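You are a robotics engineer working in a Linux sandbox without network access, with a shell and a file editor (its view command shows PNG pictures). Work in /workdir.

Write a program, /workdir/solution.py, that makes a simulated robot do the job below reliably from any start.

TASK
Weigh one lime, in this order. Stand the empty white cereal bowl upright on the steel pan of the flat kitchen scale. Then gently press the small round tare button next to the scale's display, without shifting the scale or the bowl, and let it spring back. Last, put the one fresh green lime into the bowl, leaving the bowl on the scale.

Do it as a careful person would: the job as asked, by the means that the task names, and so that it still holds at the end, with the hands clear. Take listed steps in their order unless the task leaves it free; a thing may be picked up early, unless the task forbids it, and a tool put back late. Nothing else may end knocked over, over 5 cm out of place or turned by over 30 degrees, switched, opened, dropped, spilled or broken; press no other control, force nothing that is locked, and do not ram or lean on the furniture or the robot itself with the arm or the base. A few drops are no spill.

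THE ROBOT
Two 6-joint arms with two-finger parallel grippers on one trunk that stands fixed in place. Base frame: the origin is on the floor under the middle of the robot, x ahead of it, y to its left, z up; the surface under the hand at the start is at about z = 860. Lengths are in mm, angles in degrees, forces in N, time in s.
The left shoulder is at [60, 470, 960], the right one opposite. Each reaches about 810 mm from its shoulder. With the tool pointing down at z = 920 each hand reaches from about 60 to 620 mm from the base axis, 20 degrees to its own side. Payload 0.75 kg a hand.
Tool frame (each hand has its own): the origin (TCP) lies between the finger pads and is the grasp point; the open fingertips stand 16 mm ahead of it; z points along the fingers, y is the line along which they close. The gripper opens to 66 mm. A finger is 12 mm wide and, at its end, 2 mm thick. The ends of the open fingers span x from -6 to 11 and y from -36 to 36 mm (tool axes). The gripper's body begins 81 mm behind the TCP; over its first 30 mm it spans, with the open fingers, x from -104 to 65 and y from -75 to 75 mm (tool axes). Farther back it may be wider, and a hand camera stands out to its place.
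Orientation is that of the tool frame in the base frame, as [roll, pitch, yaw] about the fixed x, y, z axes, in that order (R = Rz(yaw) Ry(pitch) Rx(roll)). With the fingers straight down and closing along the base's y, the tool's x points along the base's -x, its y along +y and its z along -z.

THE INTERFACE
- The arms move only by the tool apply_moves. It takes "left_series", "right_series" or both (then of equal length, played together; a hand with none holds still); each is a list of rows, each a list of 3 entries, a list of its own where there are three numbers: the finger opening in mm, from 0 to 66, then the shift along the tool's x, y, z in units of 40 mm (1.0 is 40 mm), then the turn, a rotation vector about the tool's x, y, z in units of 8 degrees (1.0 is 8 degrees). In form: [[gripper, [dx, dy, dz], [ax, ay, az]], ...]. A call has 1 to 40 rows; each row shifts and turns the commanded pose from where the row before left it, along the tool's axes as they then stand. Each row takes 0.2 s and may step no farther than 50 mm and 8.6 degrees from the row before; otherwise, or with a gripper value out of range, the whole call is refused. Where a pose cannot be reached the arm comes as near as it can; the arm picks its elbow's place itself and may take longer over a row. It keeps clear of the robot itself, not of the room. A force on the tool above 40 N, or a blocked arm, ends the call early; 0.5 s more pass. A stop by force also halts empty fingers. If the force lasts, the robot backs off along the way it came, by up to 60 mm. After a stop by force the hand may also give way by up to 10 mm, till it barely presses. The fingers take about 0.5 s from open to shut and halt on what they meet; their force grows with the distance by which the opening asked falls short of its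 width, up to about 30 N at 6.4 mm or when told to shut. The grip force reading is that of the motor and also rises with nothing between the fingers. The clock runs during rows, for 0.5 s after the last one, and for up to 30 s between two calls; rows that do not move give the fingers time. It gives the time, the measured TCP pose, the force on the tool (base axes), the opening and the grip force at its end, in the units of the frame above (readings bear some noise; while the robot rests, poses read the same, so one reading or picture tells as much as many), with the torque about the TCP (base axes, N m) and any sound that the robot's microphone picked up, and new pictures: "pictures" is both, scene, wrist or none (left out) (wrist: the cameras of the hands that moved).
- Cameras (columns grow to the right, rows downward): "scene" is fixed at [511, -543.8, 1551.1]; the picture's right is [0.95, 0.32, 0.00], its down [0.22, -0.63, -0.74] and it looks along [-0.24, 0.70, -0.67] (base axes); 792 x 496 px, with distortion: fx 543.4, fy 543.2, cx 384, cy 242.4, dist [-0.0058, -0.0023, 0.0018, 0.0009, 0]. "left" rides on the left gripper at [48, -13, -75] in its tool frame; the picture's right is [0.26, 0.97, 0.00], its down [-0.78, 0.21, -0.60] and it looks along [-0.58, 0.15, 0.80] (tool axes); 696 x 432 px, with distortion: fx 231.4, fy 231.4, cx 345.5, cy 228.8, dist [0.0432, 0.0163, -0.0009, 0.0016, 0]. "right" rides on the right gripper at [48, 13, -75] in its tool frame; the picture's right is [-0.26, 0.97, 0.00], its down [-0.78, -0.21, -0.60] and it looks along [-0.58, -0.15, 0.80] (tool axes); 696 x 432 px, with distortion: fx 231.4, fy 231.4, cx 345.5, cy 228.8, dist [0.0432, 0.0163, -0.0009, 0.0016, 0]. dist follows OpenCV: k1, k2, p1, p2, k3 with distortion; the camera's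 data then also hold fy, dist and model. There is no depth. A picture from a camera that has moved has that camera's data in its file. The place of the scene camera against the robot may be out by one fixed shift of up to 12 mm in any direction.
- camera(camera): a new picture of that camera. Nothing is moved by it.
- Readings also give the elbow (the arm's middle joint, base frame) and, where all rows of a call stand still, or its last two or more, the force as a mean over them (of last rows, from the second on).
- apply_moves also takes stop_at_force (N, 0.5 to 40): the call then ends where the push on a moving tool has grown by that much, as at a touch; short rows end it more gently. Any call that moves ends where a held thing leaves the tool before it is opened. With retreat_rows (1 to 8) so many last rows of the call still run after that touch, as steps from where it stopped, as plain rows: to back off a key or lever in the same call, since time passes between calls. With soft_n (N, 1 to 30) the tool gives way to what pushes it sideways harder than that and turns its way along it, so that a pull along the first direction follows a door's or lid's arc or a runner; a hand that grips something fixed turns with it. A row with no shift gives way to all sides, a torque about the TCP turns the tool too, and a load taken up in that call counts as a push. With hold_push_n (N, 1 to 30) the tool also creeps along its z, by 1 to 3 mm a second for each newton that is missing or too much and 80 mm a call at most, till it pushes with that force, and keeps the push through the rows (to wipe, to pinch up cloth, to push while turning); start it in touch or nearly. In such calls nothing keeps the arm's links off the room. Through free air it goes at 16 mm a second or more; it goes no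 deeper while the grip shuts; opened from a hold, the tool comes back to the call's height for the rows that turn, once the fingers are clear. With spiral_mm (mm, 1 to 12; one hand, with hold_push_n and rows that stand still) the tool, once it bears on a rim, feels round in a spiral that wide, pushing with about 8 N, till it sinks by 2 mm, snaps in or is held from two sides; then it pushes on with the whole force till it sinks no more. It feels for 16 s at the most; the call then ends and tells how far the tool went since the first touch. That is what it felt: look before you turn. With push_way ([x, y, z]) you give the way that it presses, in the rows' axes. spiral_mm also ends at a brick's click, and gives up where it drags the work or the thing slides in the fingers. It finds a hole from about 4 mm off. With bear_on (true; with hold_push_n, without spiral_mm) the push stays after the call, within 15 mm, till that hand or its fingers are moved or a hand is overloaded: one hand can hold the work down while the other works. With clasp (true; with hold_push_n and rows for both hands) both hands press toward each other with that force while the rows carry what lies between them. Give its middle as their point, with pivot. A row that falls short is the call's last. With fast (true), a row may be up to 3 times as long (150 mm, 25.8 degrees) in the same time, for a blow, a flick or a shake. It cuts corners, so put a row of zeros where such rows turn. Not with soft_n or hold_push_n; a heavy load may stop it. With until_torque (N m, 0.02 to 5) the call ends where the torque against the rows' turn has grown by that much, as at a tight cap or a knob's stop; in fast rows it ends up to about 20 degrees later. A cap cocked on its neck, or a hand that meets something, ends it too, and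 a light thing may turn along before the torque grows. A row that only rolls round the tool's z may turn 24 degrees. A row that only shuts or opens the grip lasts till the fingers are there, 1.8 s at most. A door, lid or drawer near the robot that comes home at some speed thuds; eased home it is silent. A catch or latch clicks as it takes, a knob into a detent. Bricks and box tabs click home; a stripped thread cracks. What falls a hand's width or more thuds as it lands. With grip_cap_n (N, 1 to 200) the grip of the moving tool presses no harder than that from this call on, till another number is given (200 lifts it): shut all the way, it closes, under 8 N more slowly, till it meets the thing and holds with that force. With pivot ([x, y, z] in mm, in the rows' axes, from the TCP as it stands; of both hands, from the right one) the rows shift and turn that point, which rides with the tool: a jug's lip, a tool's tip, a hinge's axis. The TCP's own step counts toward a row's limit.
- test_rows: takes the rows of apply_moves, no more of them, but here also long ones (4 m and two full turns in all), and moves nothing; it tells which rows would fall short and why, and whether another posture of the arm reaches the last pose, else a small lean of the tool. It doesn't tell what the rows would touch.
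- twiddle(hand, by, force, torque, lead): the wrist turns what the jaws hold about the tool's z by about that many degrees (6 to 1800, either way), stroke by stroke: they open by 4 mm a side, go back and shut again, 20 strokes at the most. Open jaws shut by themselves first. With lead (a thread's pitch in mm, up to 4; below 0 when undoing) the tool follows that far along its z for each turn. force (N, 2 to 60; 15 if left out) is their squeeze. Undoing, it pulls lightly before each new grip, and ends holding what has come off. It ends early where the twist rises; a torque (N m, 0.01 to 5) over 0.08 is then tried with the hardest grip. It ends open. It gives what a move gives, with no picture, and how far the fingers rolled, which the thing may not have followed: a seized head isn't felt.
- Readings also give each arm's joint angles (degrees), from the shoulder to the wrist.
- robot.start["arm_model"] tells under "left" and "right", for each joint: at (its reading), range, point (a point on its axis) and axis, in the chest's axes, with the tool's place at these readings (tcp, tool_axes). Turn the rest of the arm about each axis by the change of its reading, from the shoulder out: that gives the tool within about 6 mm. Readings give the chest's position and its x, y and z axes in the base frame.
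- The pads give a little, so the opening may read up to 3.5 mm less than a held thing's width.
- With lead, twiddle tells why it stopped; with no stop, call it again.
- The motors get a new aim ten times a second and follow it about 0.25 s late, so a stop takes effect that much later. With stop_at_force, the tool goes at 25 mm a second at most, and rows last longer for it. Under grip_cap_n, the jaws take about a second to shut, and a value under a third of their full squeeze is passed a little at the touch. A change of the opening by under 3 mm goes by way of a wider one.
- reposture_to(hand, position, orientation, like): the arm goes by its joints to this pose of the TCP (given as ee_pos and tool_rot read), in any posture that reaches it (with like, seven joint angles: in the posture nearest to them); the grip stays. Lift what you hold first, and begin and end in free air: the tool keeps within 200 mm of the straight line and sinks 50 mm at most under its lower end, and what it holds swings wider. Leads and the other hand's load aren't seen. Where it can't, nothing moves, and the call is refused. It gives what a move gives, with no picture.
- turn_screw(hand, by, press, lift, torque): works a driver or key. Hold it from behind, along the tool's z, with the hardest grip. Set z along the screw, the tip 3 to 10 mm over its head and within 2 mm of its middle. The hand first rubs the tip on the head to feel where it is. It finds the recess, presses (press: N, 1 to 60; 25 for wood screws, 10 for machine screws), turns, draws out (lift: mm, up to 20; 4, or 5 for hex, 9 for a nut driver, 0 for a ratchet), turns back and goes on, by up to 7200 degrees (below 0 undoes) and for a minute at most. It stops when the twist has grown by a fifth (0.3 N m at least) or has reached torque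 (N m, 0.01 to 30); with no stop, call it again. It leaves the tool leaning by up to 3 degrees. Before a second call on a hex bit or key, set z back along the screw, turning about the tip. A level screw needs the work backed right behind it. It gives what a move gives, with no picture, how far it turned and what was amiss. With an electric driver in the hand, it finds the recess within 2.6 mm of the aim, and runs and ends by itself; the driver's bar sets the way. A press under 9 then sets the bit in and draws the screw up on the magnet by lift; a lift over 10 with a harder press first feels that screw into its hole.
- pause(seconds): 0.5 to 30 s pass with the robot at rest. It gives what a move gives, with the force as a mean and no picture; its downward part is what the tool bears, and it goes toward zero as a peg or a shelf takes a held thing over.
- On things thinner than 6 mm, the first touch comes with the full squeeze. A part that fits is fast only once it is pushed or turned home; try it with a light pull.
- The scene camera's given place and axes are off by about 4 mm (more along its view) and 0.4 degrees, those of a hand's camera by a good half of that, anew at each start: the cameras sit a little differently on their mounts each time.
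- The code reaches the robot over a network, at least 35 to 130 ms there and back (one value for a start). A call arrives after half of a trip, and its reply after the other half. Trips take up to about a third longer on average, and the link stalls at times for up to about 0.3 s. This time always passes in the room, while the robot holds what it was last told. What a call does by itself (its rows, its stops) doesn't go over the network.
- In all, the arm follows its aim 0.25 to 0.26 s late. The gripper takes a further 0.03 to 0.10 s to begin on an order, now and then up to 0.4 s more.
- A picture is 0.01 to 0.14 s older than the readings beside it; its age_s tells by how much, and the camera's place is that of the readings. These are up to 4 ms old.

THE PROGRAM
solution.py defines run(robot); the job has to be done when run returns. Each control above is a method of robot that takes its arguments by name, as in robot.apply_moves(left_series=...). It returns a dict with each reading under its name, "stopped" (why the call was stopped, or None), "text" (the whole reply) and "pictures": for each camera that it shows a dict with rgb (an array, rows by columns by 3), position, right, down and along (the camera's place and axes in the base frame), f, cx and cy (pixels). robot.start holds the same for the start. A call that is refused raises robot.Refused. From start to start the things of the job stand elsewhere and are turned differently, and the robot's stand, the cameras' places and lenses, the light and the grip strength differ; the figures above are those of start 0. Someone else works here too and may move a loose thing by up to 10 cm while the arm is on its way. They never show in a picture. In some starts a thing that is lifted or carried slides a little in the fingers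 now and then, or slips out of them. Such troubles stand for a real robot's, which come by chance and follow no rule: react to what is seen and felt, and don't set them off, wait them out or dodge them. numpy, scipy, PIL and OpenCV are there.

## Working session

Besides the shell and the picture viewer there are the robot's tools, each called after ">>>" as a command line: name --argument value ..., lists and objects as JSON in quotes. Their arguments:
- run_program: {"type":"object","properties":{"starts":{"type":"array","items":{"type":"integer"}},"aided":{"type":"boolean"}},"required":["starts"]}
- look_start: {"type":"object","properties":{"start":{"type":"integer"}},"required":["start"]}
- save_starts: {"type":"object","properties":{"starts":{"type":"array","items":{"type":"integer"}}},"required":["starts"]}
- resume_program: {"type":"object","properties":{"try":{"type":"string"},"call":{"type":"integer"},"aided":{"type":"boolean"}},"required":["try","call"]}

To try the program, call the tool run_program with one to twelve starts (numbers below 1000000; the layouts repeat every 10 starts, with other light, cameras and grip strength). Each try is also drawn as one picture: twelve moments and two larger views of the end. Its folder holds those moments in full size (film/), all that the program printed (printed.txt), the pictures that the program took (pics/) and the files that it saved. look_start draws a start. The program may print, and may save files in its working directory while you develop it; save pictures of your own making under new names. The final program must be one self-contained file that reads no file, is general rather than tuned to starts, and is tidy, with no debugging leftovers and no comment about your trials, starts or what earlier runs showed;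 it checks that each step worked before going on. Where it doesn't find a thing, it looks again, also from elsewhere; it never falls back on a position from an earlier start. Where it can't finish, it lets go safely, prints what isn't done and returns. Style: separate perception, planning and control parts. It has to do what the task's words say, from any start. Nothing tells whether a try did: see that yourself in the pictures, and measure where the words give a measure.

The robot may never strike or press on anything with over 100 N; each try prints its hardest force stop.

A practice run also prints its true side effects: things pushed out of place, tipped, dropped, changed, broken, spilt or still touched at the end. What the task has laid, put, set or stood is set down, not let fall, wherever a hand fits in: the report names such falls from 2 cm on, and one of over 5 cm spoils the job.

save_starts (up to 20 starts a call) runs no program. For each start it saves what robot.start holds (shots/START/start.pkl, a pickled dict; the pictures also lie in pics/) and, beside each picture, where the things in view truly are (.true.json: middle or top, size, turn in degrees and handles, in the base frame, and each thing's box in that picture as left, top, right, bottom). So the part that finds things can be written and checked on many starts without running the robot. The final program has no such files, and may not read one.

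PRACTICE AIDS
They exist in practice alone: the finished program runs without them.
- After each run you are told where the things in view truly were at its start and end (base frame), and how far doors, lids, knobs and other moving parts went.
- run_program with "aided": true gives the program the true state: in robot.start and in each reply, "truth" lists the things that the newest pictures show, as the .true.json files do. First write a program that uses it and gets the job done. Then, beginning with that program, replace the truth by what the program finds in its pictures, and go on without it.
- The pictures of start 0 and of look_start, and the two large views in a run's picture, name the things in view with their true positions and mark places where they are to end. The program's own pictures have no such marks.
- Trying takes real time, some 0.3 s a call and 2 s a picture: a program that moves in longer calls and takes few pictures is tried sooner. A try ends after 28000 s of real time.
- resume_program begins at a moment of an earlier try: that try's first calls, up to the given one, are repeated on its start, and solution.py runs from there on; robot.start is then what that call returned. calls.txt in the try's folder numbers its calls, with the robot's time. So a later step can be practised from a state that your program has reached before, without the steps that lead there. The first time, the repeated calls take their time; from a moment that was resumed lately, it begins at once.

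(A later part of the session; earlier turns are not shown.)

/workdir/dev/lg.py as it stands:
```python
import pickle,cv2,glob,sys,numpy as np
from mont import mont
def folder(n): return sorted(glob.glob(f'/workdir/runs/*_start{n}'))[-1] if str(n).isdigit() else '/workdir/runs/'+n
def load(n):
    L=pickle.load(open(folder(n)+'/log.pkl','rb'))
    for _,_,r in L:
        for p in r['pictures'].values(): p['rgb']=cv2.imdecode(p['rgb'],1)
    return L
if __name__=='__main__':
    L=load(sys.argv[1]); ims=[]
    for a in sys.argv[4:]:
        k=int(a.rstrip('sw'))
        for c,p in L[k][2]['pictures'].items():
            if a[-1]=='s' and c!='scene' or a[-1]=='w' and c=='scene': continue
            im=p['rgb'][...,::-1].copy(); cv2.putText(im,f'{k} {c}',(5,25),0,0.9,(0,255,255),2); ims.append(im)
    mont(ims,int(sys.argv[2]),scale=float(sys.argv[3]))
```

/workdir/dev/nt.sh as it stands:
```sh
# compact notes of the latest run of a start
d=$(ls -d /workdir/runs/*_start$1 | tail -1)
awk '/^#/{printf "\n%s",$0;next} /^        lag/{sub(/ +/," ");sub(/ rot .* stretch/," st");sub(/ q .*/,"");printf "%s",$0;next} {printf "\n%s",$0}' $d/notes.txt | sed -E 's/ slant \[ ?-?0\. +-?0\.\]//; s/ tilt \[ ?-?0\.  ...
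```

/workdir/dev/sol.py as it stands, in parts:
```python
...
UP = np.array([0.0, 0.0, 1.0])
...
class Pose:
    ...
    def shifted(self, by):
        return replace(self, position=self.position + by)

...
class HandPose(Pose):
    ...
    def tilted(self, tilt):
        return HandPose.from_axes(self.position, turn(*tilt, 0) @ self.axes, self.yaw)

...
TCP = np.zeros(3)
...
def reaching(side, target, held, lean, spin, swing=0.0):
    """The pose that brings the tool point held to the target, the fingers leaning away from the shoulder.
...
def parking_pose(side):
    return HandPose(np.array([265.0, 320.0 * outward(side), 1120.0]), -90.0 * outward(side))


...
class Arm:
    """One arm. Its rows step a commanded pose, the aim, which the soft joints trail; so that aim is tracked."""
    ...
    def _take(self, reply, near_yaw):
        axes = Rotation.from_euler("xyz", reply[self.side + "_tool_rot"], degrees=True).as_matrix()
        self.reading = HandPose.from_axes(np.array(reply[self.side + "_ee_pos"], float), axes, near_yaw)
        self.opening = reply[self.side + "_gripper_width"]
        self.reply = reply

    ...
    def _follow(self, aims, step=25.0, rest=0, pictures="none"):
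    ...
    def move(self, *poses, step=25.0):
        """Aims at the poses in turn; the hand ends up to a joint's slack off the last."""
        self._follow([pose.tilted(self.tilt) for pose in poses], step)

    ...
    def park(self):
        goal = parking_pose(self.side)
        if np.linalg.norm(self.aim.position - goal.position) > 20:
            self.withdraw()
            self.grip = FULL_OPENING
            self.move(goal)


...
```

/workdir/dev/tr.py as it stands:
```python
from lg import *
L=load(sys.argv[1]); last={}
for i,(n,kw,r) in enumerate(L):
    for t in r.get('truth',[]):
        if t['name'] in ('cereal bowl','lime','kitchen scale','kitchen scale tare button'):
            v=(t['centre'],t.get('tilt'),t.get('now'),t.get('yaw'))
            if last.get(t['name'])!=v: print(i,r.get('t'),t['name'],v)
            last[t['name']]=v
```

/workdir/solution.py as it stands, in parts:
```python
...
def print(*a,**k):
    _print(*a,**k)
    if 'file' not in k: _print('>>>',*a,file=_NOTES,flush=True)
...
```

View /workdir/runs/008_start24/film.png

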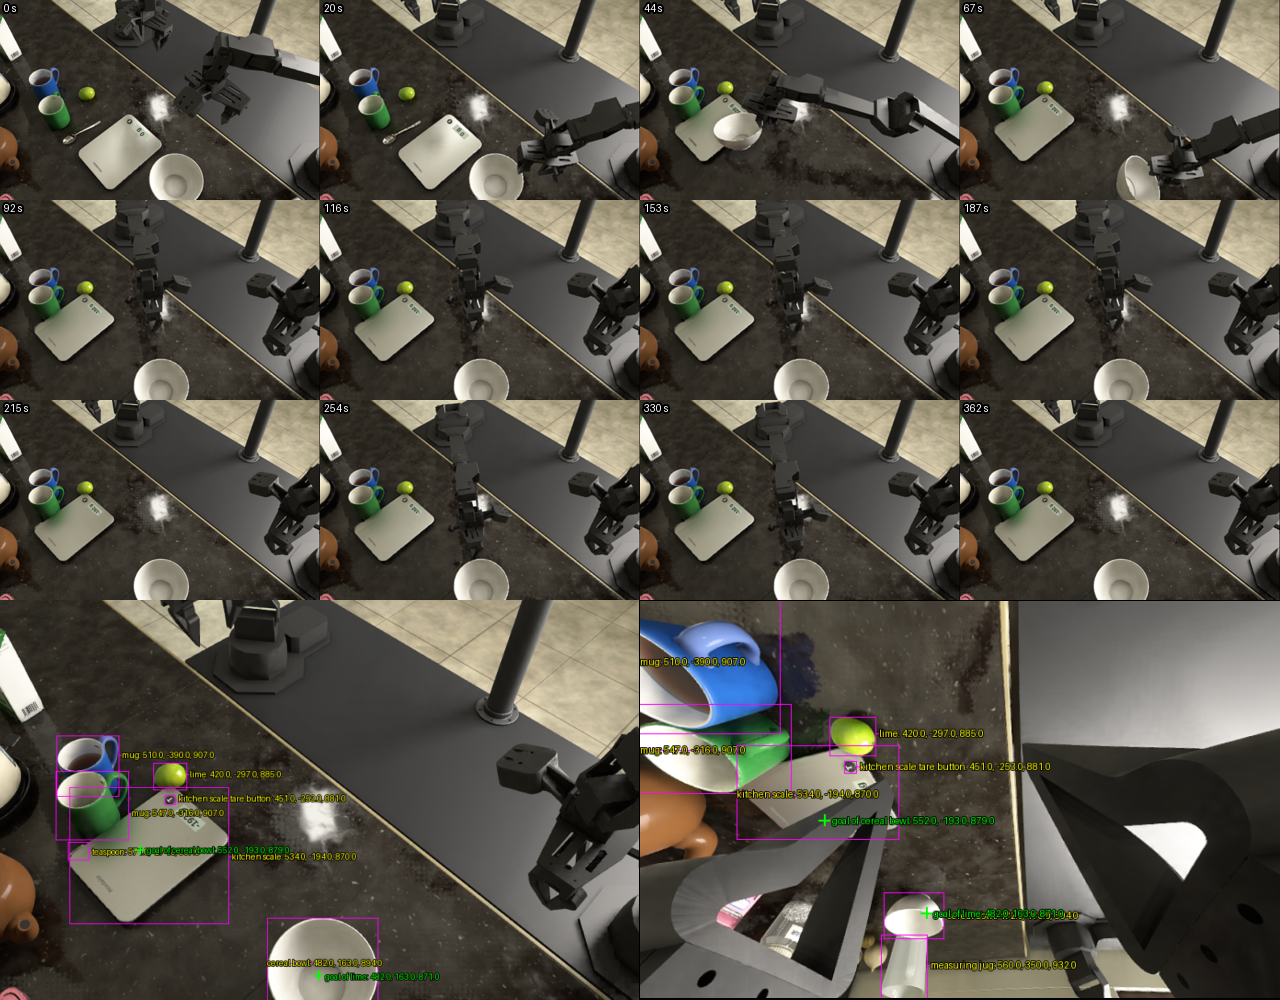

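```bash
cd /workdir/dev && for s in 16 17 18; do echo == $s; sh nt.sh $s | sed -n '12,50p' | cut -c1-150; python3 tr.py $s | grep -v -E "lime|button" | head -32; done
```

```text
== 16
#6 t18.6 l n5 [351.7, 243.9, 1006.6] F[1.2, -0.2, 7.4] w59.8/0.0 ['left'] lag [ 0.1 -0.5 6.3] st 385
 track_bowl: [435. 182.5 930. ] yaw -0.0 tilt [2.1 1. ] sup 0.91 seen 0.83 (0.2s)
#7 t20.3 l n4 [362.1, 236.0, 971.2] F[-1.4, 1.0, 5.0] w59.8/0.1 ['left'] lag [-0.6 -2. 5.2] st 375
 track_bowl: [435.7 182.7 929. ] yaw -0.0 tilt [1.9 1. ] sup 0.96 seen 0.78 (0.3s)
#8 t22.2 l n5 [378.1, 227.8, 920.2] F[1.5, -3.3, 6.2] w59.8/0.0 lag [ 0.6 -1.8 7.3] st 365
#9 t23.8 l n3 [377.5, 228.5, 917.2] F[3.5, -3.6, 7.6] w8.9/32.8 lag [-0. -1.1 4.3] st 365
#10 t28.2 l n19 [444.1, 43.0, 971.6] F[-16.8, 19.6, -9.7] w3.0/33.4 lag [-1. 4. -3.9] st 556
#11 tNone {'camera': 'scene'} ['scene'] 
 track_scale: [477.2 -14.7 895.6] yaw 0.0 sup 0.98 seen 0.82 (0.4s)
 track_bowl: [496.2 5.7 987.6] yaw 0.0 sup 0.91 seen 0.84 (0.2s)
#12 t30.0 l n2 [443.3, 27.8, 954.4] F[-16.1, 19.8, -7.4] w3.0/32.9 lag [-2. 4.1 -5. ] st 561
#13 t31.0 l n2 [444.4, 26.6, 952.4] F[-15.1, 19.1, -6.5] w3.0/32.1 lag [-1.4 3. -3.5] st 560
#14 t32.0 l n2 [445.8, 25.0, 952.7] F[4.0, -4.5, 2.9] w3.0/32.8 lag [0. 0.8 0.3] st 559
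#15 t33.0 l n2 [445.1, 25.8, 946.5] F[4.5, -6.8, 2.5] w3.0/33.3 lag [ 0.1 0.3 -2.4] st 556
#16 t34.0 l n2 [444.1, 26.7, 941.4] F[8.2, -8.9, 3.3] w3.0/33.1 lag [-0.5 0.2 -4. ] st 554
#17 t35.0 l n2 [444.8, 26.3, 940.2] F[14.0, -17.5, 9.7] w3.0/33.4 lag [ 0.1 -0.7 -1.7] st 553
#18 t36.0 l n2 [444.8, 26.4, 939.8] F[11.8, -15.3, 10.2] w3.0/33.0 lag [ 0.4 -1.3 1.4] st 551
#19 t37.0 l n2 [444.4, 26.5, 939.4] F[11.6, -13.8, 10.7] w3.0/32.9 lag [ 0.2 -1.8 4.5] st 549
#20 t38.0 l n2 [444.2, 26.8, 938.9] F[11.5, -14.3, 12.5] w3.0/32.7 lag [ 0.1 -2.1 7.5] st 548
#21 t39.4 l n3 [443.3, 28.2, 936.0] F[4.5, -5.5, 5.4] w33.1/0.0 lag [-0.8 -0.7 4.6] st 548
#22 t41.2 l n6 [430.6, 43.9, 1003.4] F[-1.4, 1.1, -8.1] w33.1/0.1 lag [ 1.1 -0.4 -21.6] st 563
#23 t44.6 l n14 [267.9, 317.8, 1119.1] F[9.2, -7.9, 6.6] w65.8/0.0 lag [ 2.9 -2.2 -0.9] st 444
#24 tNone {'camera': 'scene'} ['scene'] 
 track_scale: [477. -14.9 895.8] yaw 0.1 sup 0.95 seen 0.81 (0.3s)
 find_scale_and_bowl: [477. -14.9 895.8] yaw 0.1 sup 0.95 seen 0.81 (0.9s)
 find_scale_and_bowl: [494.6 -19.8 963.8] yaw -0.0 sup 0.90 seen 1.00 (0.9s)
 find_lime: [ 378.2 -228.4 901.7] yaw 10.5 sup 1.00 seen 1.00 (0.2s)
#25 t48.9 r n12 [358.8, -110.7, 1039.9] F[-9.9, -12.6, -5.4] w65.9/0.0 ['right'] lag [-2.2 -4.3 2.7] st 476
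 track_scale: [470.7 -22.9 882.6] yaw -0.4 tilt [-2.8 0.6] sup 0.94 seen 0.72 (0.4s)
#26 t51.2 r n6 [371.9, -93.9, 967.2] F[0.9, 0.1, 5.9] w0.0/25.5 ['right'] lag [ 1. -0.5 8.1] st 462
 track_scale: [478.5 -29.1 876.9] yaw -1.1 tilt [-2. 0.6] sup 0.93 seen 0.65 (0.4s)
#27 t53.2 r n4 [384.0, -86.9, 931.9] F[0.9, 3.4, 6.2] w0.0/26.1 ['right'] lag [-1.6 2.4 8.2] st 458
 track_scale: [482.4 -31.1 876.1] yaw -1.4 tilt [-1.3 0.6] sup 0.87 seen 0.51 (0.3s)
#28 t54.8 r n3 [397.1, -84.1, 904.6] F[2.4, 3.5, 7.2] w0.0/25.6 lag [-0.5 1.2 7.8] st 458
#29 t55.8 r n2 [397.3, -83.7, 902.3] F[1.7, 3.1, 7.2] w0.0/25.2 lag [0.2 1.1 7.5] st 458
#30 t56.8 r n2 [397.4, -83.5, 900.7] F[2.0, 3.5, 6.4] w0.0/25.6 lag [0.9 0.9 7.9] st 457
#31 t57.8 r n2 [397.3, -83.8, 898.7] F[2.7, 1.7, 6.6] w0.0/26.0 lag [1.5 0.3 7.9] st 457
#32 t58.8 r n2 [397.1, -83.3, 896.9] F[2.1, 0.5, 8.3] w0.0/25.5 lag [2. 0.3 8.1] st 456
#33 t59.8 r n2 [397.4, -83.3, 895.1] F[-5.7, -6.9, 4.1] w0.0/25.3 ['heard: click'] lag [2.8 0.2 8.3] st 455
0 0.0 cereal bowl ([440.0, 180.0, 894.0], 0, None, -90.0)
0 0.0 kitchen scale ([480.0, -20.0, 869.0], 0, None, -90.0)
9 23.8 cereal bowl ([441.0, 186.0, 897.0], 5, None, -85.0)
10 28.2 cereal bowl ([496.0, -9.0, 943.0], 1, None, -95.0)
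11 None cereal bowl ([497.0, -9.0, 943.0], 1, None, -95.0)
12 30.0 cereal bowl ([495.0, -25.0, 925.0], 1, None, -96.0)
13 31.0 cereal bowl ([496.0, -26.0, 923.0], 1, None, -96.0)
14 32.0 cereal bowl ([498.0, -28.0, 925.0], 1, None, -96.0)
15 33.0 cereal bowl ([497.0, -27.0, 918.0], 1, None, -96.0)
16 34.0 cereal bowl ([496.0, -26.0, 913.0], 1, None, -96.0)
17 35.0 cereal bowl ([497.0, -26.0, 913.0], 2, None, -96.0)
19 37.0 cereal bowl ([497.0, -26.0, 914.0], 3, None, -96.0)
20 38.0 cereal bowl ([497.0, -26.0, 914.0], 4, None, -96.0)
21 39.4 cereal bowl ([496.0, -27.0, 912.0], 0, None, -96.0)
51 98.5 cereal bowl ([490.0, -29.0, 912.0], 0, None, -100.0)
== 17
#6 t18.6 l n5 [358.0, 244.3, 1011.3] F[0.2, 1.8, 7.1] w60.2/0.0 ['left'] lag [-0.1 1.8 5.9] st 375
 track_bowl: [439.6 179.3 936.1] yaw 0.0 tilt [-2.6 -1.8] sup 0.92 seen 0.82 (0.2s)
#7 t20.3 l n4 [367.4, 235.1, 978.4] F[0.7, 1.2, 6.1] w60.2/0.1 ['left'] lag [0.1 0.4 6.3] st 366
 track_bowl: [426.3 129.2 937.3] yaw -0.0 tilt [-2.2 -1.3] sup 0.87 seen 0.71 (0.2s)
#8 t22.0 l n4 [359.4, 240.5, 1014.3] F[2.7, -1.8, -7.7] w60.2/0.0 lag [ -0.9 -0. -10.7] st 390
#9 t23.4 l n4 [338.2, 213.6, 1048.2] F[3.0, -1.2, -8.8] w60.2/0.0 ['left'] lag [ 1.2 1.4 -9.7] st 414
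 track_bowl: [422.9 129.3 937.2] yaw -0.0 tilt [-2.4 -1.5] sup 0.90 seen 0.84 (0.2s)
#10 t25.3 l n5 [348.2, 200.6, 1013.0] F[0.4, 1.3, 5.3] w60.2/0.1 ['left'] lag [0.4 0.8 6.9] st 392
 track_bowl: [423.3 129.8 936.5] yaw -0.0 tilt [-2.6 -1.5] sup 0.92 seen 0.83 (0.2s)
#11 t27.0 l n4 [357.5, 191.9, 979.1] F[0.8, -0.5, 7.0] w60.2/0.1 ['left'] lag [ 0.7 -0.2 6.6] st 383
 track_bowl: [423.5 130.1 936.2] yaw -0.0 tilt [-2.7 -1.5] sup 0.93 seen 0.78 (0.2s)
#12 t28.9 l n5 [369.9, 180.6, 926.4] F[1.3, -0.6, 6.2] w60.2/0.1 lag [ 1.1 -0.2 7.8] st 374
#13 t30.6 l n3 [368.9, 180.9, 923.5] F[0.9, -0.6, 5.7] w10.3/33.2 lag [0.1 0.1 4.9] st 374
#14 t33.1 l n16 [395.2, 131.6, 968.7] F[11.4, -13.8, 0.0] w0.0/25.4 stopped in row 10 (left hand): the held thing left the tool; the commanded pose is
>>> Setback: the left arm was stopped (stopped in row 10 (left hand): the held thing left the tool; the commanded pose is now the measured one).
#15 t34.6 l n4 [387.6, 140.8, 1021.6] F[1.8, -1.8, -7.7] w0.0/26.0 lag [-0.6 1.7 -3.4] st 463
#16 t37.2 l n10 [265.6, 321.6, 1123.9] F[9.8, -7.3, 6.0] w66.0/0.1 lag [0.6 1.6 3.9] st 435
#17 tNone {'camera': 'scene'} ['scene'] 
 track_scale: [481.8 -4.2 886.4] yaw -0.0 sup 1.00 seen 1.00 (0.3s)
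 find_scale_and_bowl: [481.8 -4.2 886.4] yaw -0.0 sup 1.00 seen 1.00 (0.9s)
 find_scale_and_bowl: [424.4 157.8 936.4] yaw 0.0 sup 0.94 seen 1.00 (0.9s)
 find_lime: [ 298.8 -211.7 891.7] yaw -0.3 sup 1.00 seen 1.00 (0.2s)
#18 t42.0 l n14 [412.8, 79.7, 1097.8] F[-13.3, 14.4, -7.9] w66.0/0.0 ['left'] lag [-2.6 8.2 14.5] st 550
 track_scale: [479. -23.5 885.5] yaw 0.6 tilt [-3.2 -1.4] sup 0.99 seen 0.86 (0.4s)
#19 t44.9 l n9 [331.5, 223.1, 1059.7] F[10.1, -10.6, 4.7] w59.9/0.1 ['left'] lag [-0.3 2.2 3.7] st 403
 track_bowl: [422.2 139.4 936.6] yaw 0.0 tilt [-2.9 -1.6] sup 0.87 seen 0.89 (0.2s)
#20 t46.8 l n5 [344.8, 213.1, 1021.6] F[-0.1, 0.1, 6.4] w59.9/0.0 ['left'] lag [-1.3 4.2 16.1] st 385
 track_bowl: [422.6 139.6 936.7] yaw 0.0 tilt [-2.7 -1.6] sup 0.90 seen 0.84 (0.2s)
#21 t48.5 l n4 [356.1, 203.9, 989.1] F[1.5, 1.1, 6.2] w59.9/0.0 ['left'] lag [ 0.8 3. 16.4] st 377
 track_bowl: [424.3 136.4 938. ] yaw 0.0 tilt [-1.8 -1.2] sup 0.95 seen 0.80 (0.2s)
#22 t50.6 l n6 [370.2, 185.6, 927.2] F[-0.1, 2.7, 5.3] w59.9/0.2 lag [ 1.3 2.2 16.6] st 372
#23 t51.4 l n1 [368.3, 187.2, 927.4] F[-3.1, 4.7, -5.5] w59.9/0.1 lag [-0.6 3.8 5.7] st 376
#24 t53.0 l n3 [368.4, 186.6, 928.6] F[-1.3, 1.1, -0.2] w3.2/32.9 lag [-0.5 3.2 6.9] st 376
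#25 t56.9 l n16 [447.3, 38.1, 987.3] F[-16.3, 17.4, -9.1] w2.8/33.1 lag [-0.6 6.2 10.8] st 548
#26 tNone {'camera': 'scene'} ['scene'] 
 track_scale: [482.2 -5.6 887.4] yaw -0.0 sup 0.96 seen 0.84 (0.3s)
 track_bowl: [506.5 -1.3 991.5] yaw 0.0 sup 0.76 seen 0.91 (0.2s)
#27 t58.8 l n3 [442.7, 39.8, 956.9] F[12.7, -12.5, 8.8] w2.8/32.5 lag [ 3.4 3.3 11.2] st 529
#28 t59.6 l n1 [441.0, 41.4, 955.5] F[15.7, -14.4, 6.2] w2.8/33.8 lag [ 5.6 2. 10.2] st 524
0 0.0 cereal bowl ([440.0, 180.0, 894.0], 0, None, -90.0)
0 0.0 kitchen scale ([480.0, -20.0, 869.0], 0, None, -90.0)
7 20.3 cereal bowl ([424.0, 132.0, 894.0], 0, None, -87.0)
13 30.6 cereal bowl ([429.0, 137.0, 897.0], 4, None, -80.0)
14 33.1 cereal bowl ([423.0, 141.0, 894.0], 0, None, -80.0)
24 53.0 cereal bowl ([427.0, 146.0, 895.0], 2, None, -74.0)
25 56.9 cereal bowl ([503.0, -9.0, 941.0], 0, None, -79.0)
26 None cereal bowl ([504.0, -9.0, 941.0], 0, None, -79.0)
27 58.8 cereal bowl ([499.0, -7.0, 913.0], 2, None, -79.0)
28 59.6 cereal bowl ([498.0, -7.0, 914.0], 4, None, -79.0)
29 60.7 cereal bowl ([498.0, -6.0, 914.0], 4, None, -79.0)
30 61.7 cereal bowl ([497.0, -6.0, 915.0], 5, None, -79.0)
31 63.1 cereal bowl ([499.0, -8.0, 912.0], 0, None, -79.0)
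73 149.5 cereal bowl ([499.0, -7.0, 912.0], 0, None, -79.0)
== 18
#6 t18.5 l n5 [401.7, 275.6, 1011.8] F[1.4, -0.8, 7.5] w59.8/0.0 ['left'] lag [-0.9 -0.9 5.4] st 396
 track_bowl: [491.4 227. 938.5] yaw -0.0 tilt [-2.3 -0.1] sup 0.90 seen 0.83 (0.2s)
#7 t20.2 l n4 [412.2, 271.1, 979.9] F[1.3, -1.4, 7.9] w59.8/0.0 ['left'] lag [ 0.2 -0.6 5.5] st 388
 track_bowl: [490.5 227.3 937.8] yaw 0.0 tilt [-2.2 -0.4] sup 0.89 seen 0.79 (0.1s)
#8 t22.0 l n5 [427.5, 263.6, 927.6] F[2.6, -0.9, 8.0] w59.8/0.0 lag [ 1.6 -0.6 6.2] st 377
#9 t23.6 l n3 [427.4, 262.8, 925.9] F[1.0, 0.8, 6.1] w3.7/32.9 lag [ 1.5 -1.4 4.5] st 377
#10 t27.8 l n18 [481.5, 69.5, 970.5] F[-18.7, 16.8, -9.3] w3.7/33.0 lag [-0.5 3.9 -5.6] st 549
#11 tNone {'camera': 'scene'} ['scene'] 
 track_scale: [527.7 31.7 890.3] yaw -0.1 sup 1.00 seen 0.33 (0.4s)
 track_bowl: [536.8 31.2 986. ] yaw -0.0 sup 0.89 seen 0.65 (0.2s)
#12 t29.5 l n2 [479.3, 59.1, 955.1] F[-17.6, 18.0, -8.0] w3.7/33.1 lag [-1.6 3.8 -6.6] st 549
#13 t30.5 l n2 [480.4, 57.9, 953.7] F[-7.4, 7.3, -1.8] w3.8/33.0 lag [-1.1 2.6 -4.5] st 549
#14 t31.5 l n2 [481.7, 56.5, 953.5] F[5.4, -4.0, 4.2] w3.8/32.7 lag [ 0.2 0.5 -1.2] st 547
#15 t32.5 l n2 [480.4, 57.8, 946.5] F[7.4, -8.4, 3.4] w3.7/32.9 lag [-0.5 0.5 -4.7] st 545
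#16 t33.4 l n2 [481.2, 57.0, 944.8] F[13.3, -13.4, 9.1] w3.7/32.2 lag [ 0.3 -1. -2.9] st 543
#17 t34.4 l n2 [481.2, 57.1, 944.5] F[12.5, -13.2, 11.3] w3.7/32.8 lag [ 0.6 -2. 0.3] st 541
#18 t35.4 l n2 [481.0, 57.6, 944.0] F[13.1, -12.8, 12.2] w3.7/33.0 lag [ 0.8 -2.6 3.3] st 539
#19 t36.4 l n2 [480.9, 57.8, 943.7] F[11.6, -13.1, 13.1] w3.7/33.3 lag [ 1. -3.2 6.5] st 537
#20 t37.8 l n3 [479.7, 58.9, 940.0] F[4.8, -7.2, 5.8] w33.7/0.1 lag [-0.2 -2.1 2.8] st 537
#21 t39.6 l n6 [466.1, 75.5, 1002.7] F[-2.7, 0.6, -8.7] w33.7/0.0 lag [ 1. -1.4 -22.3] st 551
#22 t43.0 l n14 [268.1, 317.6, 1119.2] F[9.0, -7.6, 7.7] w65.5/0.0 lag [ 3.1 -2.4 -0.8] st 437
#23 tNone {'camera': 'scene'} ['scene'] 
 track_scale: [527.6 31.9 890.9] yaw -0.2 sup 0.92 seen 0.78 (0.3s)
 find_scale_and_bowl: [527.6 31.9 890.9] yaw -0.2 sup 0.92 seen 0.78 (1.0s)
 find_scale_and_bowl: [537.3 16. 958.9] yaw -0.0 sup 0.89 seen 1.00 (1.0s)
 find_lime: [ 299.4 -162.4 896.4] yaw -40.6 sup 1.00 seen 1.00 (0.2s)
#24 t47.9 r n15 [408.8, -62.2, 1034.7] F[-12.6, -15.4, -6.1] w66.0/0.1 ['right'] lag [-2. -3.4 2.4] st 532
 track_scale: [529.7 14.8 882.3] yaw -6.2 tilt [-2.2 1.9] sup 0.88 seen 0.71 (0.4s)
#25 t50.2 r n6 [423.2, -45.6, 965.7] F[-0.8, -1.0, 4.7] w0.2/25.4 ['right'] lag [-1.3 0.9 6.9] st 528
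 track_scale: [535.5 10.9 874.4] yaw -7.1 tilt [-1.7 1.6] sup 0.84 seen 0.61 (0.4s)
#26 t52.1 r n4 [436.7, -39.2, 927.9] F[-2.5, -2.2, 3.4] w0.2/24.9 ['right'] lag [-0.7 0.7 6.7] st 527
 track_scale: [538.2 9.5 873.9] yaw -7.1 tilt [-1.3 1.3] sup 0.92 seen 0.49 (0.4s)
#27 t53.8 r n3 [444.6, -34.3, 900.6] F[-11.0, -9.9, 1.0] w0.2/25.5 lag [-3.2 -0.1 4.6] st 529
#28 t54.8 r n2 [445.8, -33.8, 897.5] F[-15.3, -15.6, -1.4] w0.2/25.5 lag [-3.2 -0.1 3.5] st 530
#29 t55.8 r n2 [446.6, -33.5, 897.1] F[-12.0, -14.6, 1.3] w0.2/25.7 lag [-3.1 0.1 5.1] st 530
#30 t56.8 r n2 [447.3, -33.1, 896.2] F[-13.0, -14.5, 1.9] w0.2/25.1 ['heard: click'] lag [-2.6 0.4 6.2] st 530
#31 t57.7 r n2 [448.8, -31.8, 895.4] F[-5.0, -5.0, 5.5] w0.2/25.2 lag [-1.1 1.7 8.9] st 529
#32 t59.3 r n5 [446.8, -33.7, 987.4] F[0.0, -0.7, -8.6] w0.2/25.5 lag [ -0.3 -0.3 -22.3] st 567
#33 t61.9 r n10 [447.0, -33.4, 990.0] F[2.1, 0.2, -7.5] w0.2/26.0 ['right'] lag [ -0.1 0. -19.7] st 567
0 0.0 cereal bowl ([490.0, 230.0, 894.0], 0, None, -90.0)
0 0.0 kitchen scale ([530.0, 30.0, 869.0], 0, None, -90.0)
9 23.6 cereal bowl ([494.0, 232.0, 896.0], 4, None, -85.0)
10 27.8 cereal bowl ([540.0, 29.0, 937.0], 0, None, -98.0)
11 None cereal bowl ([540.0, 28.0, 937.0], 0, None, -98.0)
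12 29.5 cereal bowl ([538.0, 18.0, 921.0], 1, None, -99.0)
13 30.5 cereal bowl ([539.0, 17.0, 920.0], 0, None, -99.0)
14 31.5 cereal bowl ([540.0, 15.0, 920.0], 0, None, -99.0)
15 32.5 cereal bowl ([539.0, 16.0, 913.0], 0, None, -99.0)
16 33.4 cereal bowl ([540.0, 16.0, 912.0], 1, None, -99.0)
17 34.4 cereal bowl ([540.0, 16.0, 913.0], 1, None, -99.0)
18 35.4 cereal bowl ([540.0, 16.0, 913.0], 2, None, -99.0)
19 36.4 cereal bowl ([539.0, 16.0, 913.0], 2, None, -99.0)
20 37.8 cereal bowl ([539.0, 16.0, 912.0], 0, None, -99.0)
46 91.0 cereal bowl ([536.0, 15.0, 914.0], 4, None, -102.0)
47 92.2 cereal bowl ([530.0, 11.0, 912.0], 0, None, -111.0)
```

```bash
cd /workdir/dev && for s in 16 18; do echo == $s; sh nt.sh $s | tail -19 | head -14| cut -c1-150; python3 tr.py $s | tail -9; done; echo == 17;  sh nt.sh 17 | tail -62 | head -40| cut -c1-150; python3 tr.py 17 | grep lime; for s in 21 23; do python3 tr.py $s | awk '/lime/||/scale \(/||$1<14' | head -12; done
cat > x1.py <<'E'

def run(robot):
    arm=Arm(robot,'left'); arm.grip=0.0; arm.aim=arm.aim.shifted(-5*UP)
    def show():
        T={t['name']:t for t in arm.reply.get('truth',[])}; b=T.get('cereal bowl',{})
        print(arm.reply['t'],np.round(arm.reading.position,1),arm.opening,b.get('centre'),b.get('tilt'),T.get('kitchen scale',{}).get('centre'))
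    show()
    for k in range(7):
        arm._follow([arm.aim.shifted(10*UP)],pictures='wrist' if k in(3,6) else 'none'); show()
    for k in range(8):
        arm._follow([arm.aim.shifted(np.array([5,-14,0]))],pictures='both' if k in(7,) else 'none'); show()
E
cat sol.py x1.py > ../solution.py; cat /workdir/runs/008_start24/calls.txt | head -12 | cut -c1-150
```

```text
== 16
#47 t91.7 r n24 [460.9, -74.8, 1047.0] F[-18.9, -19.0, -12.0] w40.8/26.8 ['right'] lag [ 1.7 -3.4 1.3] st 569
 track_bowl: [484.4 -29.3 942. ] yaw 0.0 tilt [-1.5 0.7] sup 1.00 seen 0.53 (0.2s)
 plan_lime_release: [481.7 -33.3 914.7] yaw -123.9 lean 19
#48 t93.6 r n5 [466.7, -59.1, 999.8] F[-6.6, -6.6, -0.2] w40.8/26.8 ['right'] lag [ 0.4 -2.8 4.7] st 568
 track_bowl: [487.6 -31.5 941.5] yaw -0.0 tilt [-1.5 0.7] sup 1.00 seen 0.38 (0.1s)
 plan_lime_release: [484.9 -35.4 914.2] yaw -124.3 lean 19
#49 t95.2 r n4 [476.6, -48.8, 963.4] F[2.5, 3.5, 5.1] w40.8/27.3 ['right'] lag [-0.1 -1.3 6.7] st 567
 track_bowl: [490.9 -32.6 940.2] yaw -0.0 tilt [-1.5 0.7] sup 0.91 seen 0.38 (0.1s)
 plan_lime_release: [488.1 -36.6 912.8] yaw -124.6 lean 20
#50 t97.1 r n5 [489.2, -36.5, 913.7] F[3.5, 1.8, 5.8] w39.7/31.5 lag [ 1. -1.1 7.6] st 565
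#51 t98.5 r n3 [489.3, -36.7, 912.4] F[-5.2, -4.7, 4.0] w53.5/0.1 lag [ 1.1 -1.3 6.3] st 565
#52 t100.7 r n8 [472.9, -58.4, 1001.1] F[-1.6, -0.4, -8.4] w53.8/0.1 lag [ 2.2 1.6 -23.9] st 577
#53 t107.7 r n31 [268.5, -317.6, 1118.6] F[9.8, 9.1, 8.0] w65.9/0.0 lag [ 3.5 2.4 -1.4] st 443
#54 tNone {'camera': 'scene'} ['scene'] 
35 62.8 kitchen scale tare button ([394.0, -75.0, 879.0], None, -0.0, None)
45 83.9 lime ([380.0, -231.0, 883.0], 1, None, -155.0)
46 86.3 lime ([368.0, -245.0, 1012.0], 2, None, -157.0)
47 91.7 lime ([459.0, -67.0, 1049.0], 31, None, 51.0)
48 93.6 lime ([465.0, -51.0, 1002.0], 28, None, 51.0)
49 95.2 lime ([474.0, -40.0, 965.0], 29, None, 51.0)
50 97.1 lime ([486.0, -28.0, 917.0], 30, None, 50.0)
51 98.5 cereal bowl ([490.0, -29.0, 912.0], 0, None, -100.0)
51 98.5 lime ([491.0, -21.0, 909.0], 0, None, 38.0)
== 18
#43 t85.6 r n18 [472.2, -45.4, 1035.2] F[-15.7, -17.4, -7.3] w41.4/29.5 ['right'] lag [-3.9 -1.2 1.2] st 552
 track_bowl: [533.3 4.9 941.6] yaw 0.0 tilt [-1.6 1.5] sup 0.76 seen 0.62 (0.2s)
 plan_lime_release: [528.6 1.6 916. ] yaw 215.1 lean 33
#44 t87.5 r n5 [488.2, -25.4, 988.7] F[-17.3, -18.9, -5.3] w41.4/29.5 ['right'] lag [-2.5 -0.4 1.4] st 556
 track_bowl: [543.3 4.5 935.7] yaw 0.0 tilt [-1.5 1.8] sup 0.80 seen 0.43 (0.2s)
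 plan_lime_release: [538.5 1.2 911. ] yaw 214.5 lean 34
#45 t89.3 r n4 [514.2, -14.1, 949.4] F[-18.5, -19.5, -3.6] w41.4/29.3 ['right'] lag [-3.5 -1.1 1.1] st 567
 track_bowl: [544. 4.6 936.3] yaw -0.0 tilt [-1.2 1.9] sup 0.93 seen 0.39 (0.2s)
 plan_lime_release: [539.1 1.3 911.6] yaw 214.4 lean 34
#46 t91.0 r n4 [540.7, 2.2, 914.6] F[-21.1, -21.4, -3.0] w41.6/30.0 lag [-2. -0.2 4.1] st 584
#47 t92.2 r n3 [543.0, 2.8, 915.2] F[-12.0, -14.5, -0.8] w53.6/0.0 lag [0.3 0.4 4.7] st 584
#48 t94.5 r n8 [519.0, -14.6, 1002.0] F[10.5, 9.5, -2.5] w53.6/0.1 lag [ 2.3 0.9 -23. ] st 590
#49 t98.9 r n19 [268.4, -318.0, 1118.2] F[10.3, 8.2, 8.6] w65.4/0.1 lag [ 3.4 2. -1.8] st 445
#50 tNone {'camera': 'scene'} ['scene'] 
42 81.4 lime ([292.0, -184.0, 1008.0], 2, None, 122.0)
43 85.6 lime ([475.0, -27.0, 1039.0], 39, None, -125.0)
44 87.5 lime ([490.0, -6.0, 993.0], 39, None, -124.0)
45 89.3 lime ([515.0, 5.0, 953.0], 40, None, -125.0)
46 91.0 cereal bowl ([536.0, 15.0, 914.0], 4, None, -102.0)
46 91.0 lime ([541.0, 22.0, 919.0], 40, None, -125.0)
47 92.2 cereal bowl ([530.0, 11.0, 912.0], 0, None, -111.0)
47 92.2 lime ([541.0, 25.0, 910.0], 31, None, -130.0)
48 94.5 lime ([539.0, 26.0, 910.0], 35, None, -129.0)
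== 17
#46 t86.5 r n2 [386.0, -71.9, 897.6] F[1.3, 2.8, 8.0] w0.3/25.9 ['heard: click'] lag [-0.3 3.3 4.5] st 449
#47 t87.5 r n2 [386.4, -71.2, 896.6] F[-0.6, 1.0, 11.3] w0.3/25.7 lag [0.1 4. 7. ] st 448
#48 t89.3 r n6 [386.2, -72.1, 995.5] F[-0.4, 0.1, -9.4] w0.3/25.8 lag [ 0.4 0.9 -24.3] st 498
#49 t92.0 r n10 [386.3, -71.5, 997.4] F[1.3, 1.3, -6.6] w0.3/25.3 ['right'] lag [ 0.5 1.5 -22.4] st 498
 track_scale: [473.6 -18.9 883.7] yaw -0.1 tilt [-1. -3.4] sup 0.98 seen 0.74 (0.3s)
 reads_zero: True
#50 t93.4 r n2 [385.8, -72.3, 1001.6] F[0.1, -0.5, -10.1] w0.3/25.4 lag [ -0. 0.7 -23.4] st 501
#51 t96.4 r n12 [267.8, -315.2, 1114.9] F[10.1, 8.4, 7.0] w65.8/0.1 lag [ 2.8 4.8 -5.1] st 436
#52 tNone {'camera': 'scene'} ['scene'] 
 track_scale: [482.2 -5.6 887.6] yaw -0.1 sup 0.96 seen 0.85 (0.3s)
 find_scale_and_bowl: [482.2 -5.6 887.6] yaw -0.1 sup 0.96 seen 0.85 (0.8s)
 find_scale_and_bowl: [501.3 8. 955.6] yaw -0.0 sup 0.95 seen 1.00 (0.9s)
 find_lime: [ 299.4 -212.2 892.8] yaw -0.2 sup 1.00 seen 1.00 (0.2s)
#53 t101.6 r n15 [285.0, -240.6, 1026.1] F[1.0, 0.3, 6.8] w65.8/0.0 ['right'] lag [1. 1.2 1.4] st 388
 track_lime: [ 292. -224.2 892. ] yaw -10.5 tilt [-1. -3.2] sup 0.97 seen 1.00 (0.2s)
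#54 t103.8 r n5 [288.0, -231.6, 974.4] F[1.1, -0.2, 8.3] w65.8/0.1 ['right'] lag [0.8 1.3 2. ] st 362
 track_lime: [ 290.5 -221.8 892.5] yaw -11.3 tilt [-1. -3.2] sup 0.98 seen 1.00 (0.2s)
#55 t105.9 r n4 [290.1, -225.7, 945.5] F[1.9, -0.2, 8.1] w65.8/0.0 ['right'] lag [1.5 1.9 2.2] st 350
 track_lime: [ 290.3 -221. 892. ] yaw -12.3 tilt [-1. -3.2] sup 0.97 seen 1.00 (0.2s)
#56 t107.9 r n4 [292.8, -221.5, 898.3] F[3.1, 0.8, 7.4] w65.8/0.0 lag [1.7 2.7 2.3] st 332
#57 t109.3 r n3 [292.4, -221.7, 897.0] F[0.1, -0.5, 5.6] w42.5/31.7 lag [1.3 2.5 1. ] st 332
#58 t112.0 r n8 [275.5, -233.2, 1013.3] F[-0.7, 0.1, -10.5] w39.9/32.2 lag [ -0.3 -0.3 -11.7] st 389
 plan_lime_release: [493.3 -12.2 924.8] yaw -123.3 lean 23
#59 t115.6 r n18 [433.0, -85.0, 1027.2] F[17.5, 16.2, 5.4] w0.0/26.0 ['right'] stopped in row 15 (right hand): the held thing left the tool; the comma
>>> Setback: the right arm was stopped (stopped in row 15 (right hand): the held thing left the tool; the commanded pose is now the measured one).
#60 t121.9 r n28 [264.8, -322.7, 1125.2] F[8.1, 8.0, 7.5] w65.6/0.0 lag [-0.2 -2.7 5.2] st 436
#61 tNone {'camera': 'scene'} ['scene'] 
 track_scale: [482.2 -5.8 887.6] yaw -0.1 sup 0.98 seen 0.85 (0.2s)
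 find_scale_and_bowl: [482.2 -5.8 887.6] yaw -0.1 sup 0.98 seen 0.85 (0.6s)
 find_scale_and_bowl: [501.5 8.2 955.6] yaw -0.0 sup 0.95 seen 1.00 (0.6s)
 find_lime: [ 273.6 -192.1 892.8] yaw 29.1 sup 1.00 seen 1.00 (0.1s)
#62 t125.8 r n11 [257.1, -226.5, 1038.8] F[-1.7, -3.0, 1.3] w65.6/0.1 ['right'] lag [-2.2 -5.1 14.1] st 388
 track_lime: [ 271.5 -206.9 889. ] yaw 100.5 tilt [-1. -3.2] sup 0.97 seen 1.00 (0.1s)
#63 t129.5 r n13 [264.6, -215.9, 984.5] F[1.1, 0.5, 7.1] w65.6/0.1 ['right'] lag [ 0.7 -3.2 15. ] st 361
 track_lime: [ 274.7 -208.8 889. ] yaw 85.0 tilt [-1. -3.2] sup 0.77 seen 1.00 (0.1s)
#64 t131.5 r n5 [271.2, -213.8, 954.5] F[-1.7, -0.2, 5.1] w65.6/0.1 ['right'] lag [ 0.7 -2.5 14.7] st 350
 track_lime: [ 272.8 -208.9 888.8] yaw 87.1 tilt [-1. -3.2] sup 0.77 seen 1.00 (0.1s)
#65 t133.6 r n5 [275.5, -205.3, 896.2] F[2.1, 1.2, 7.0] w65.6/0.1 lag [ 3.8 -1.2 15.8] st 330
#66 t134.4 r n1 [272.3, -209.3, 895.5] F[-2.5, -5.5, -7.3] w65.6/0.0 lag [ 0.6 -5.2 4.8] st 334
#67 t136.3 r n3 [271.6, -209.2, 895.7] F[-1.9, -3.9, 0.1] w42.7/32.2 lag [-0.1 -5.1 5. ] st 334
0 0.0 lime ([295.0, -225.0, 883.0], 0, None, -6.0)
57 109.3 lime ([295.0, -224.0, 883.0], 1, None, -6.0)
58 112.0 lime ([277.0, -235.0, 995.0], 7, None, -7.0)
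59 115.6 lime ([293.0, -256.0, 888.0], 73, None, 31.0)
60 121.9 lime ([272.0, -208.0, 884.0], 147, None, 74.0)
67 136.3 lime ([272.0, -209.0, 885.0], 148, None, 74.0)
68 138.6 lime ([254.0, -219.0, 1014.0], 147, None, 76.0)
69 143.4 lime ([447.0, -55.0, 1044.0], 121, None, -162.0)
70 145.0 lime ([464.0, -36.0, 1006.0], 120, None, -162.0)
71 146.7 lime ([477.0, -23.0, 969.0], 120, None, -162.0)
72 148.7 lime ([500.0, -10.0, 914.0], 120, None, -163.0)
73 149.5 lime ([501.0, -9.0, 923.0], 120, None, -163.0)
74 150.9 lime ([516.0, 10.0, 909.0], 142, None, -141.0)
0 0.0 cereal bowl ([440.0, 180.0, 894.0], 0, None, -90.0)
0 0.0 kitchen scale tare button ([394.0, -75.0, 879.0], None, -0.0, None)
0 0.0 lime ([294.0, -253.0, 883.0], 0, None, 163.0)
0 0.0 kitchen scale ([480.0, -20.0, 869.0], 0, None, -90.0)
7 19.8 cereal bowl ([398.0, 209.0, 894.0], 0, None, -93.0)
51 91.2 lime ([279.0, -274.0, 1002.0], 2, None, 162.0)
52 94.6 lime ([461.0, -47.0, 1039.0], 18, None, -137.0)
53 96.1 lime ([477.0, -40.0, 997.0], 19, None, -137.0)
54 97.7 lime ([489.0, -32.0, 960.0], 19, None, -137.0)
55 99.8 lime ([503.0, -22.0, 910.0], 18, None, -137.0)
56 101.2 lime ([511.0, -22.0, 909.0], 1, None, -140.0)
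0 0.0 cereal bowl ([490.0, 230.0, 894.0], 0, None, -90.0)
0 0.0 kitchen scale tare button ([444.0, -25.0, 879.0], None, -0.0, None)
0 0.0 lime ([282.0, -59.0, 883.0], 0, None, 122.0)
0 0.0 kitchen scale ([530.0, 30.0, 869.0], 0, None, -90.0)
7 20.2 cereal bowl ([519.0, 176.0, 894.0], 0, None, -90.0)
13 30.0 cereal bowl ([520.0, 182.0, 896.0], 4, None, -84.0)
53 94.0 lime ([281.0, -60.0, 883.0], 1, None, 122.0)
54 96.4 lime ([270.0, -46.0, 995.0], 3, None, 122.0)
55 102.9 lime ([515.0, 82.0, 1028.0], 36, None, -48.0)
56 104.6 lime ([526.0, 62.0, 991.0], 37, None, -49.0)
57 106.3 lime ([537.0, 47.0, 952.0], 37, None, -49.0)
58 107.9 lime ([552.0, 24.0, 915.0], 37, None, -49.0)
1 3.4 s apply_moves
2 6.7 s apply_moves
3 6.7 s camera
4 13.8 s apply_moves
5 16.8 s apply_moves
6 18.7 s apply_moves
7 20.4 s apply_moves
8 22.4 s apply_moves
9 24.0 s apply_moves
10 28.2 s apply_moves
11 28.3 s camera
12 31.0 s apply_moves
```

>>> resume_program --try "008_start24" --call 9 --aided true

```text
start 24: the program ran to its end; ended at 37 s after 15 calls; force stops 0; side effects: small bowl is still touched; picture: runs/009_start24/film.png
truly, at the start (base frame, mm): cereal bowl middle [440.0, 180.0, 894.0], turned -90.0 degrees; kitchen scale pan top [498.0, -20.0, 878.0], turned -90.0 degrees; kitchen scale tare button middle [394.0, -75.0, 879.0], slid to -0.0 (shut 0.0, open 2.0); lime middle [431.0, -272.0, 883.0], turned 146.0 degrees; kitchen scale middle [480.0, -20.0, 869.0], turned -90.0 degrees; measuring jug middle [560.0, 350.0, 932.0], turned -120.0 degrees; teaspoon middle [530.0, -160.0, 867.0], turned -5.0 degrees; mug middle [550.0, -270.0, 907.0], turned -130.0 degrees; mug middle [510.0, -390.0, 907.0], turned -160.0 degrees
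truly, at the end (base frame, mm): cereal bowl middle [481.0, 76.0, 943.0], turned -88.0 degrees; kitchen scale pan top [498.0, -20.0, 878.0], turned -90.0 degrees; kitchen scale tare button middle [394.0, -75.0, 879.0], slid to -0.0 (shut 0.0, open 2.0); lime middle [431.0, -272.0, 883.0], turned 146.0 degrees; kitchen scale middle [480.0, -20.0, 869.0], turned -90.0 degrees; measuring jug middle [560.0, 350.0, 932.0], turned -120.0 degrees; teaspoon middle [530.0, -160.0, 867.0], turned -5.0 degrees; mug middle [510.0, -390.0, 907.0], turned -160.0 degrees; shrivelled lime middle [710.0, 330.0, 877.0]; mug middle [550.0, -270.0, 907.0], turned -130.0 degrees; sugar jar lid middle [810.0, 130.0, 974.0], turned -90.0 degrees; sugar jar middle [810.0, 130.0, 919.0], turned -90.0 degrees; onion middle [710.0, 410.0, 899.0], turned -50.0 degrees; lid middle [820.0, -40.0, 967.0], turned -85.0 degrees; tea tin middle [820.0, -40.0, 916.0], turned -85.0 degrees
truly, parts that move: kitchen scale tare button slides from 0 (shut) to 2 (open) mm: -0 at the start, -0 to -0 on the way, -0 at the end
24.1 [383.4 225.9 921.8] 9.8 [441.0, 180.0, 894.0] 0 [480.0, -20.0, 869.0]
24.9 [381.1 227.1 921.7] 9.8 [439.0, 181.0, 894.0] 1 [480.0, -20.0, 869.0]
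25.8 [379.1 228.4 924. ] 9.8 [436.0, 184.0, 895.0] 1 [480.0, -20.0, 869.0]
26.6 [378.5 228.7 929.4] 9.8 [436.0, 184.0, 899.0] 2 [480.0, -20.0, 869.0]
27.4 [380.5 226.9 944. ] 12.7 [436.0, 185.0, 899.0] 10 [480.0, -20.0, 869.0]
28.2 [379.4 227.6 950.1] 3.6 [435.0, 186.0, 907.0] 5 [480.0, -20.0, 869.0]
29.1 [379.7 227.7 959.9] 3.6 [436.0, 186.0, 917.0] 5 [480.0, -20.0, 869.0]
29.9 [379.8 227.9 969. ] 3.6 [436.0, 186.0, 926.0] 5 [480.0, -20.0, 869.0]
30.7 [385.1 216.5 984.8] 3.6 [443.0, 174.0, 945.0] 3 [480.0, -20.0, 869.0]
31.5 [390.3 201.4 985.2] 3.6 [449.0, 159.0, 945.0] 2 [480.0, -20.0, 869.0]
32.4 [395.5 187.7 984.9] 3.6 [454.0, 145.0, 945.0] 2 [480.0, -20.0, 869.0]
33.2 [400.1 173.5 985.1] 3.6 [459.0, 131.0, 945.0] 2 [480.0, -20.0, 869.0]
34.0 [405.7 158.7 985.4] 3.6 [465.0, 117.0, 946.0] 2 [480.0, -20.0, 869.0]
34.9 [410.6 145.6 984.7] 3.6 [469.0, 104.0, 945.0] 2 [480.0, -20.0, 869.0]
35.7 [415.4 131.2 984.3] 3.6 [474.0, 89.0, 945.0] 2 [480.0, -20.0, 869.0]
36.5 [422.  117.8 982.7] 3.6 [481.0, 76.0, 943.0] 2 [480.0, -20.0, 869.0]
```

```bash
cd /workdir/dev && cat > x2.py <<'E'

def run(robot):
    np.set_printoptions(suppress=True,precision=1)
    arm=Arm(robot,'left'); arm.grip=0.0
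    def show(w=''):
        print(w,arm.reply['t'],arm.reading.position,'lag',arm.lag,'rot',arm.reading.slant-arm.aim.slant,round(arm.reading.yaw-arm.aim.yaw,1),arm.reply['left_joint angles'],arm.opening)
    def tour():
        for p in ([412,80,1085],[335,223,1055],[345,213,1005],[356,204,975],[356,204,1100]):
            arm.move(reaching('left',np.array(p,float),TCP,20,90)); show()
        arm.move(parking_pose('left')); show('park')
    arm.park(); show('park')
    tour()
    goal=parking_pose('left').tilted(arm.tilt)
    r=robot.reposture_to(hand='left',position=goal.position.tolist(),orientation=Rotation.from_matrix(goal.axes).as_euler('xyz',degrees=True).tolist(),like=arm.reply['left_joint angles'])
    print(r['text'])
    arm._take(r,goal.yaw); arm.aim=goal; show('rep')
    tour()
E
cat sol.py x2.py > ../solution.py
```

```text
(no output)
```

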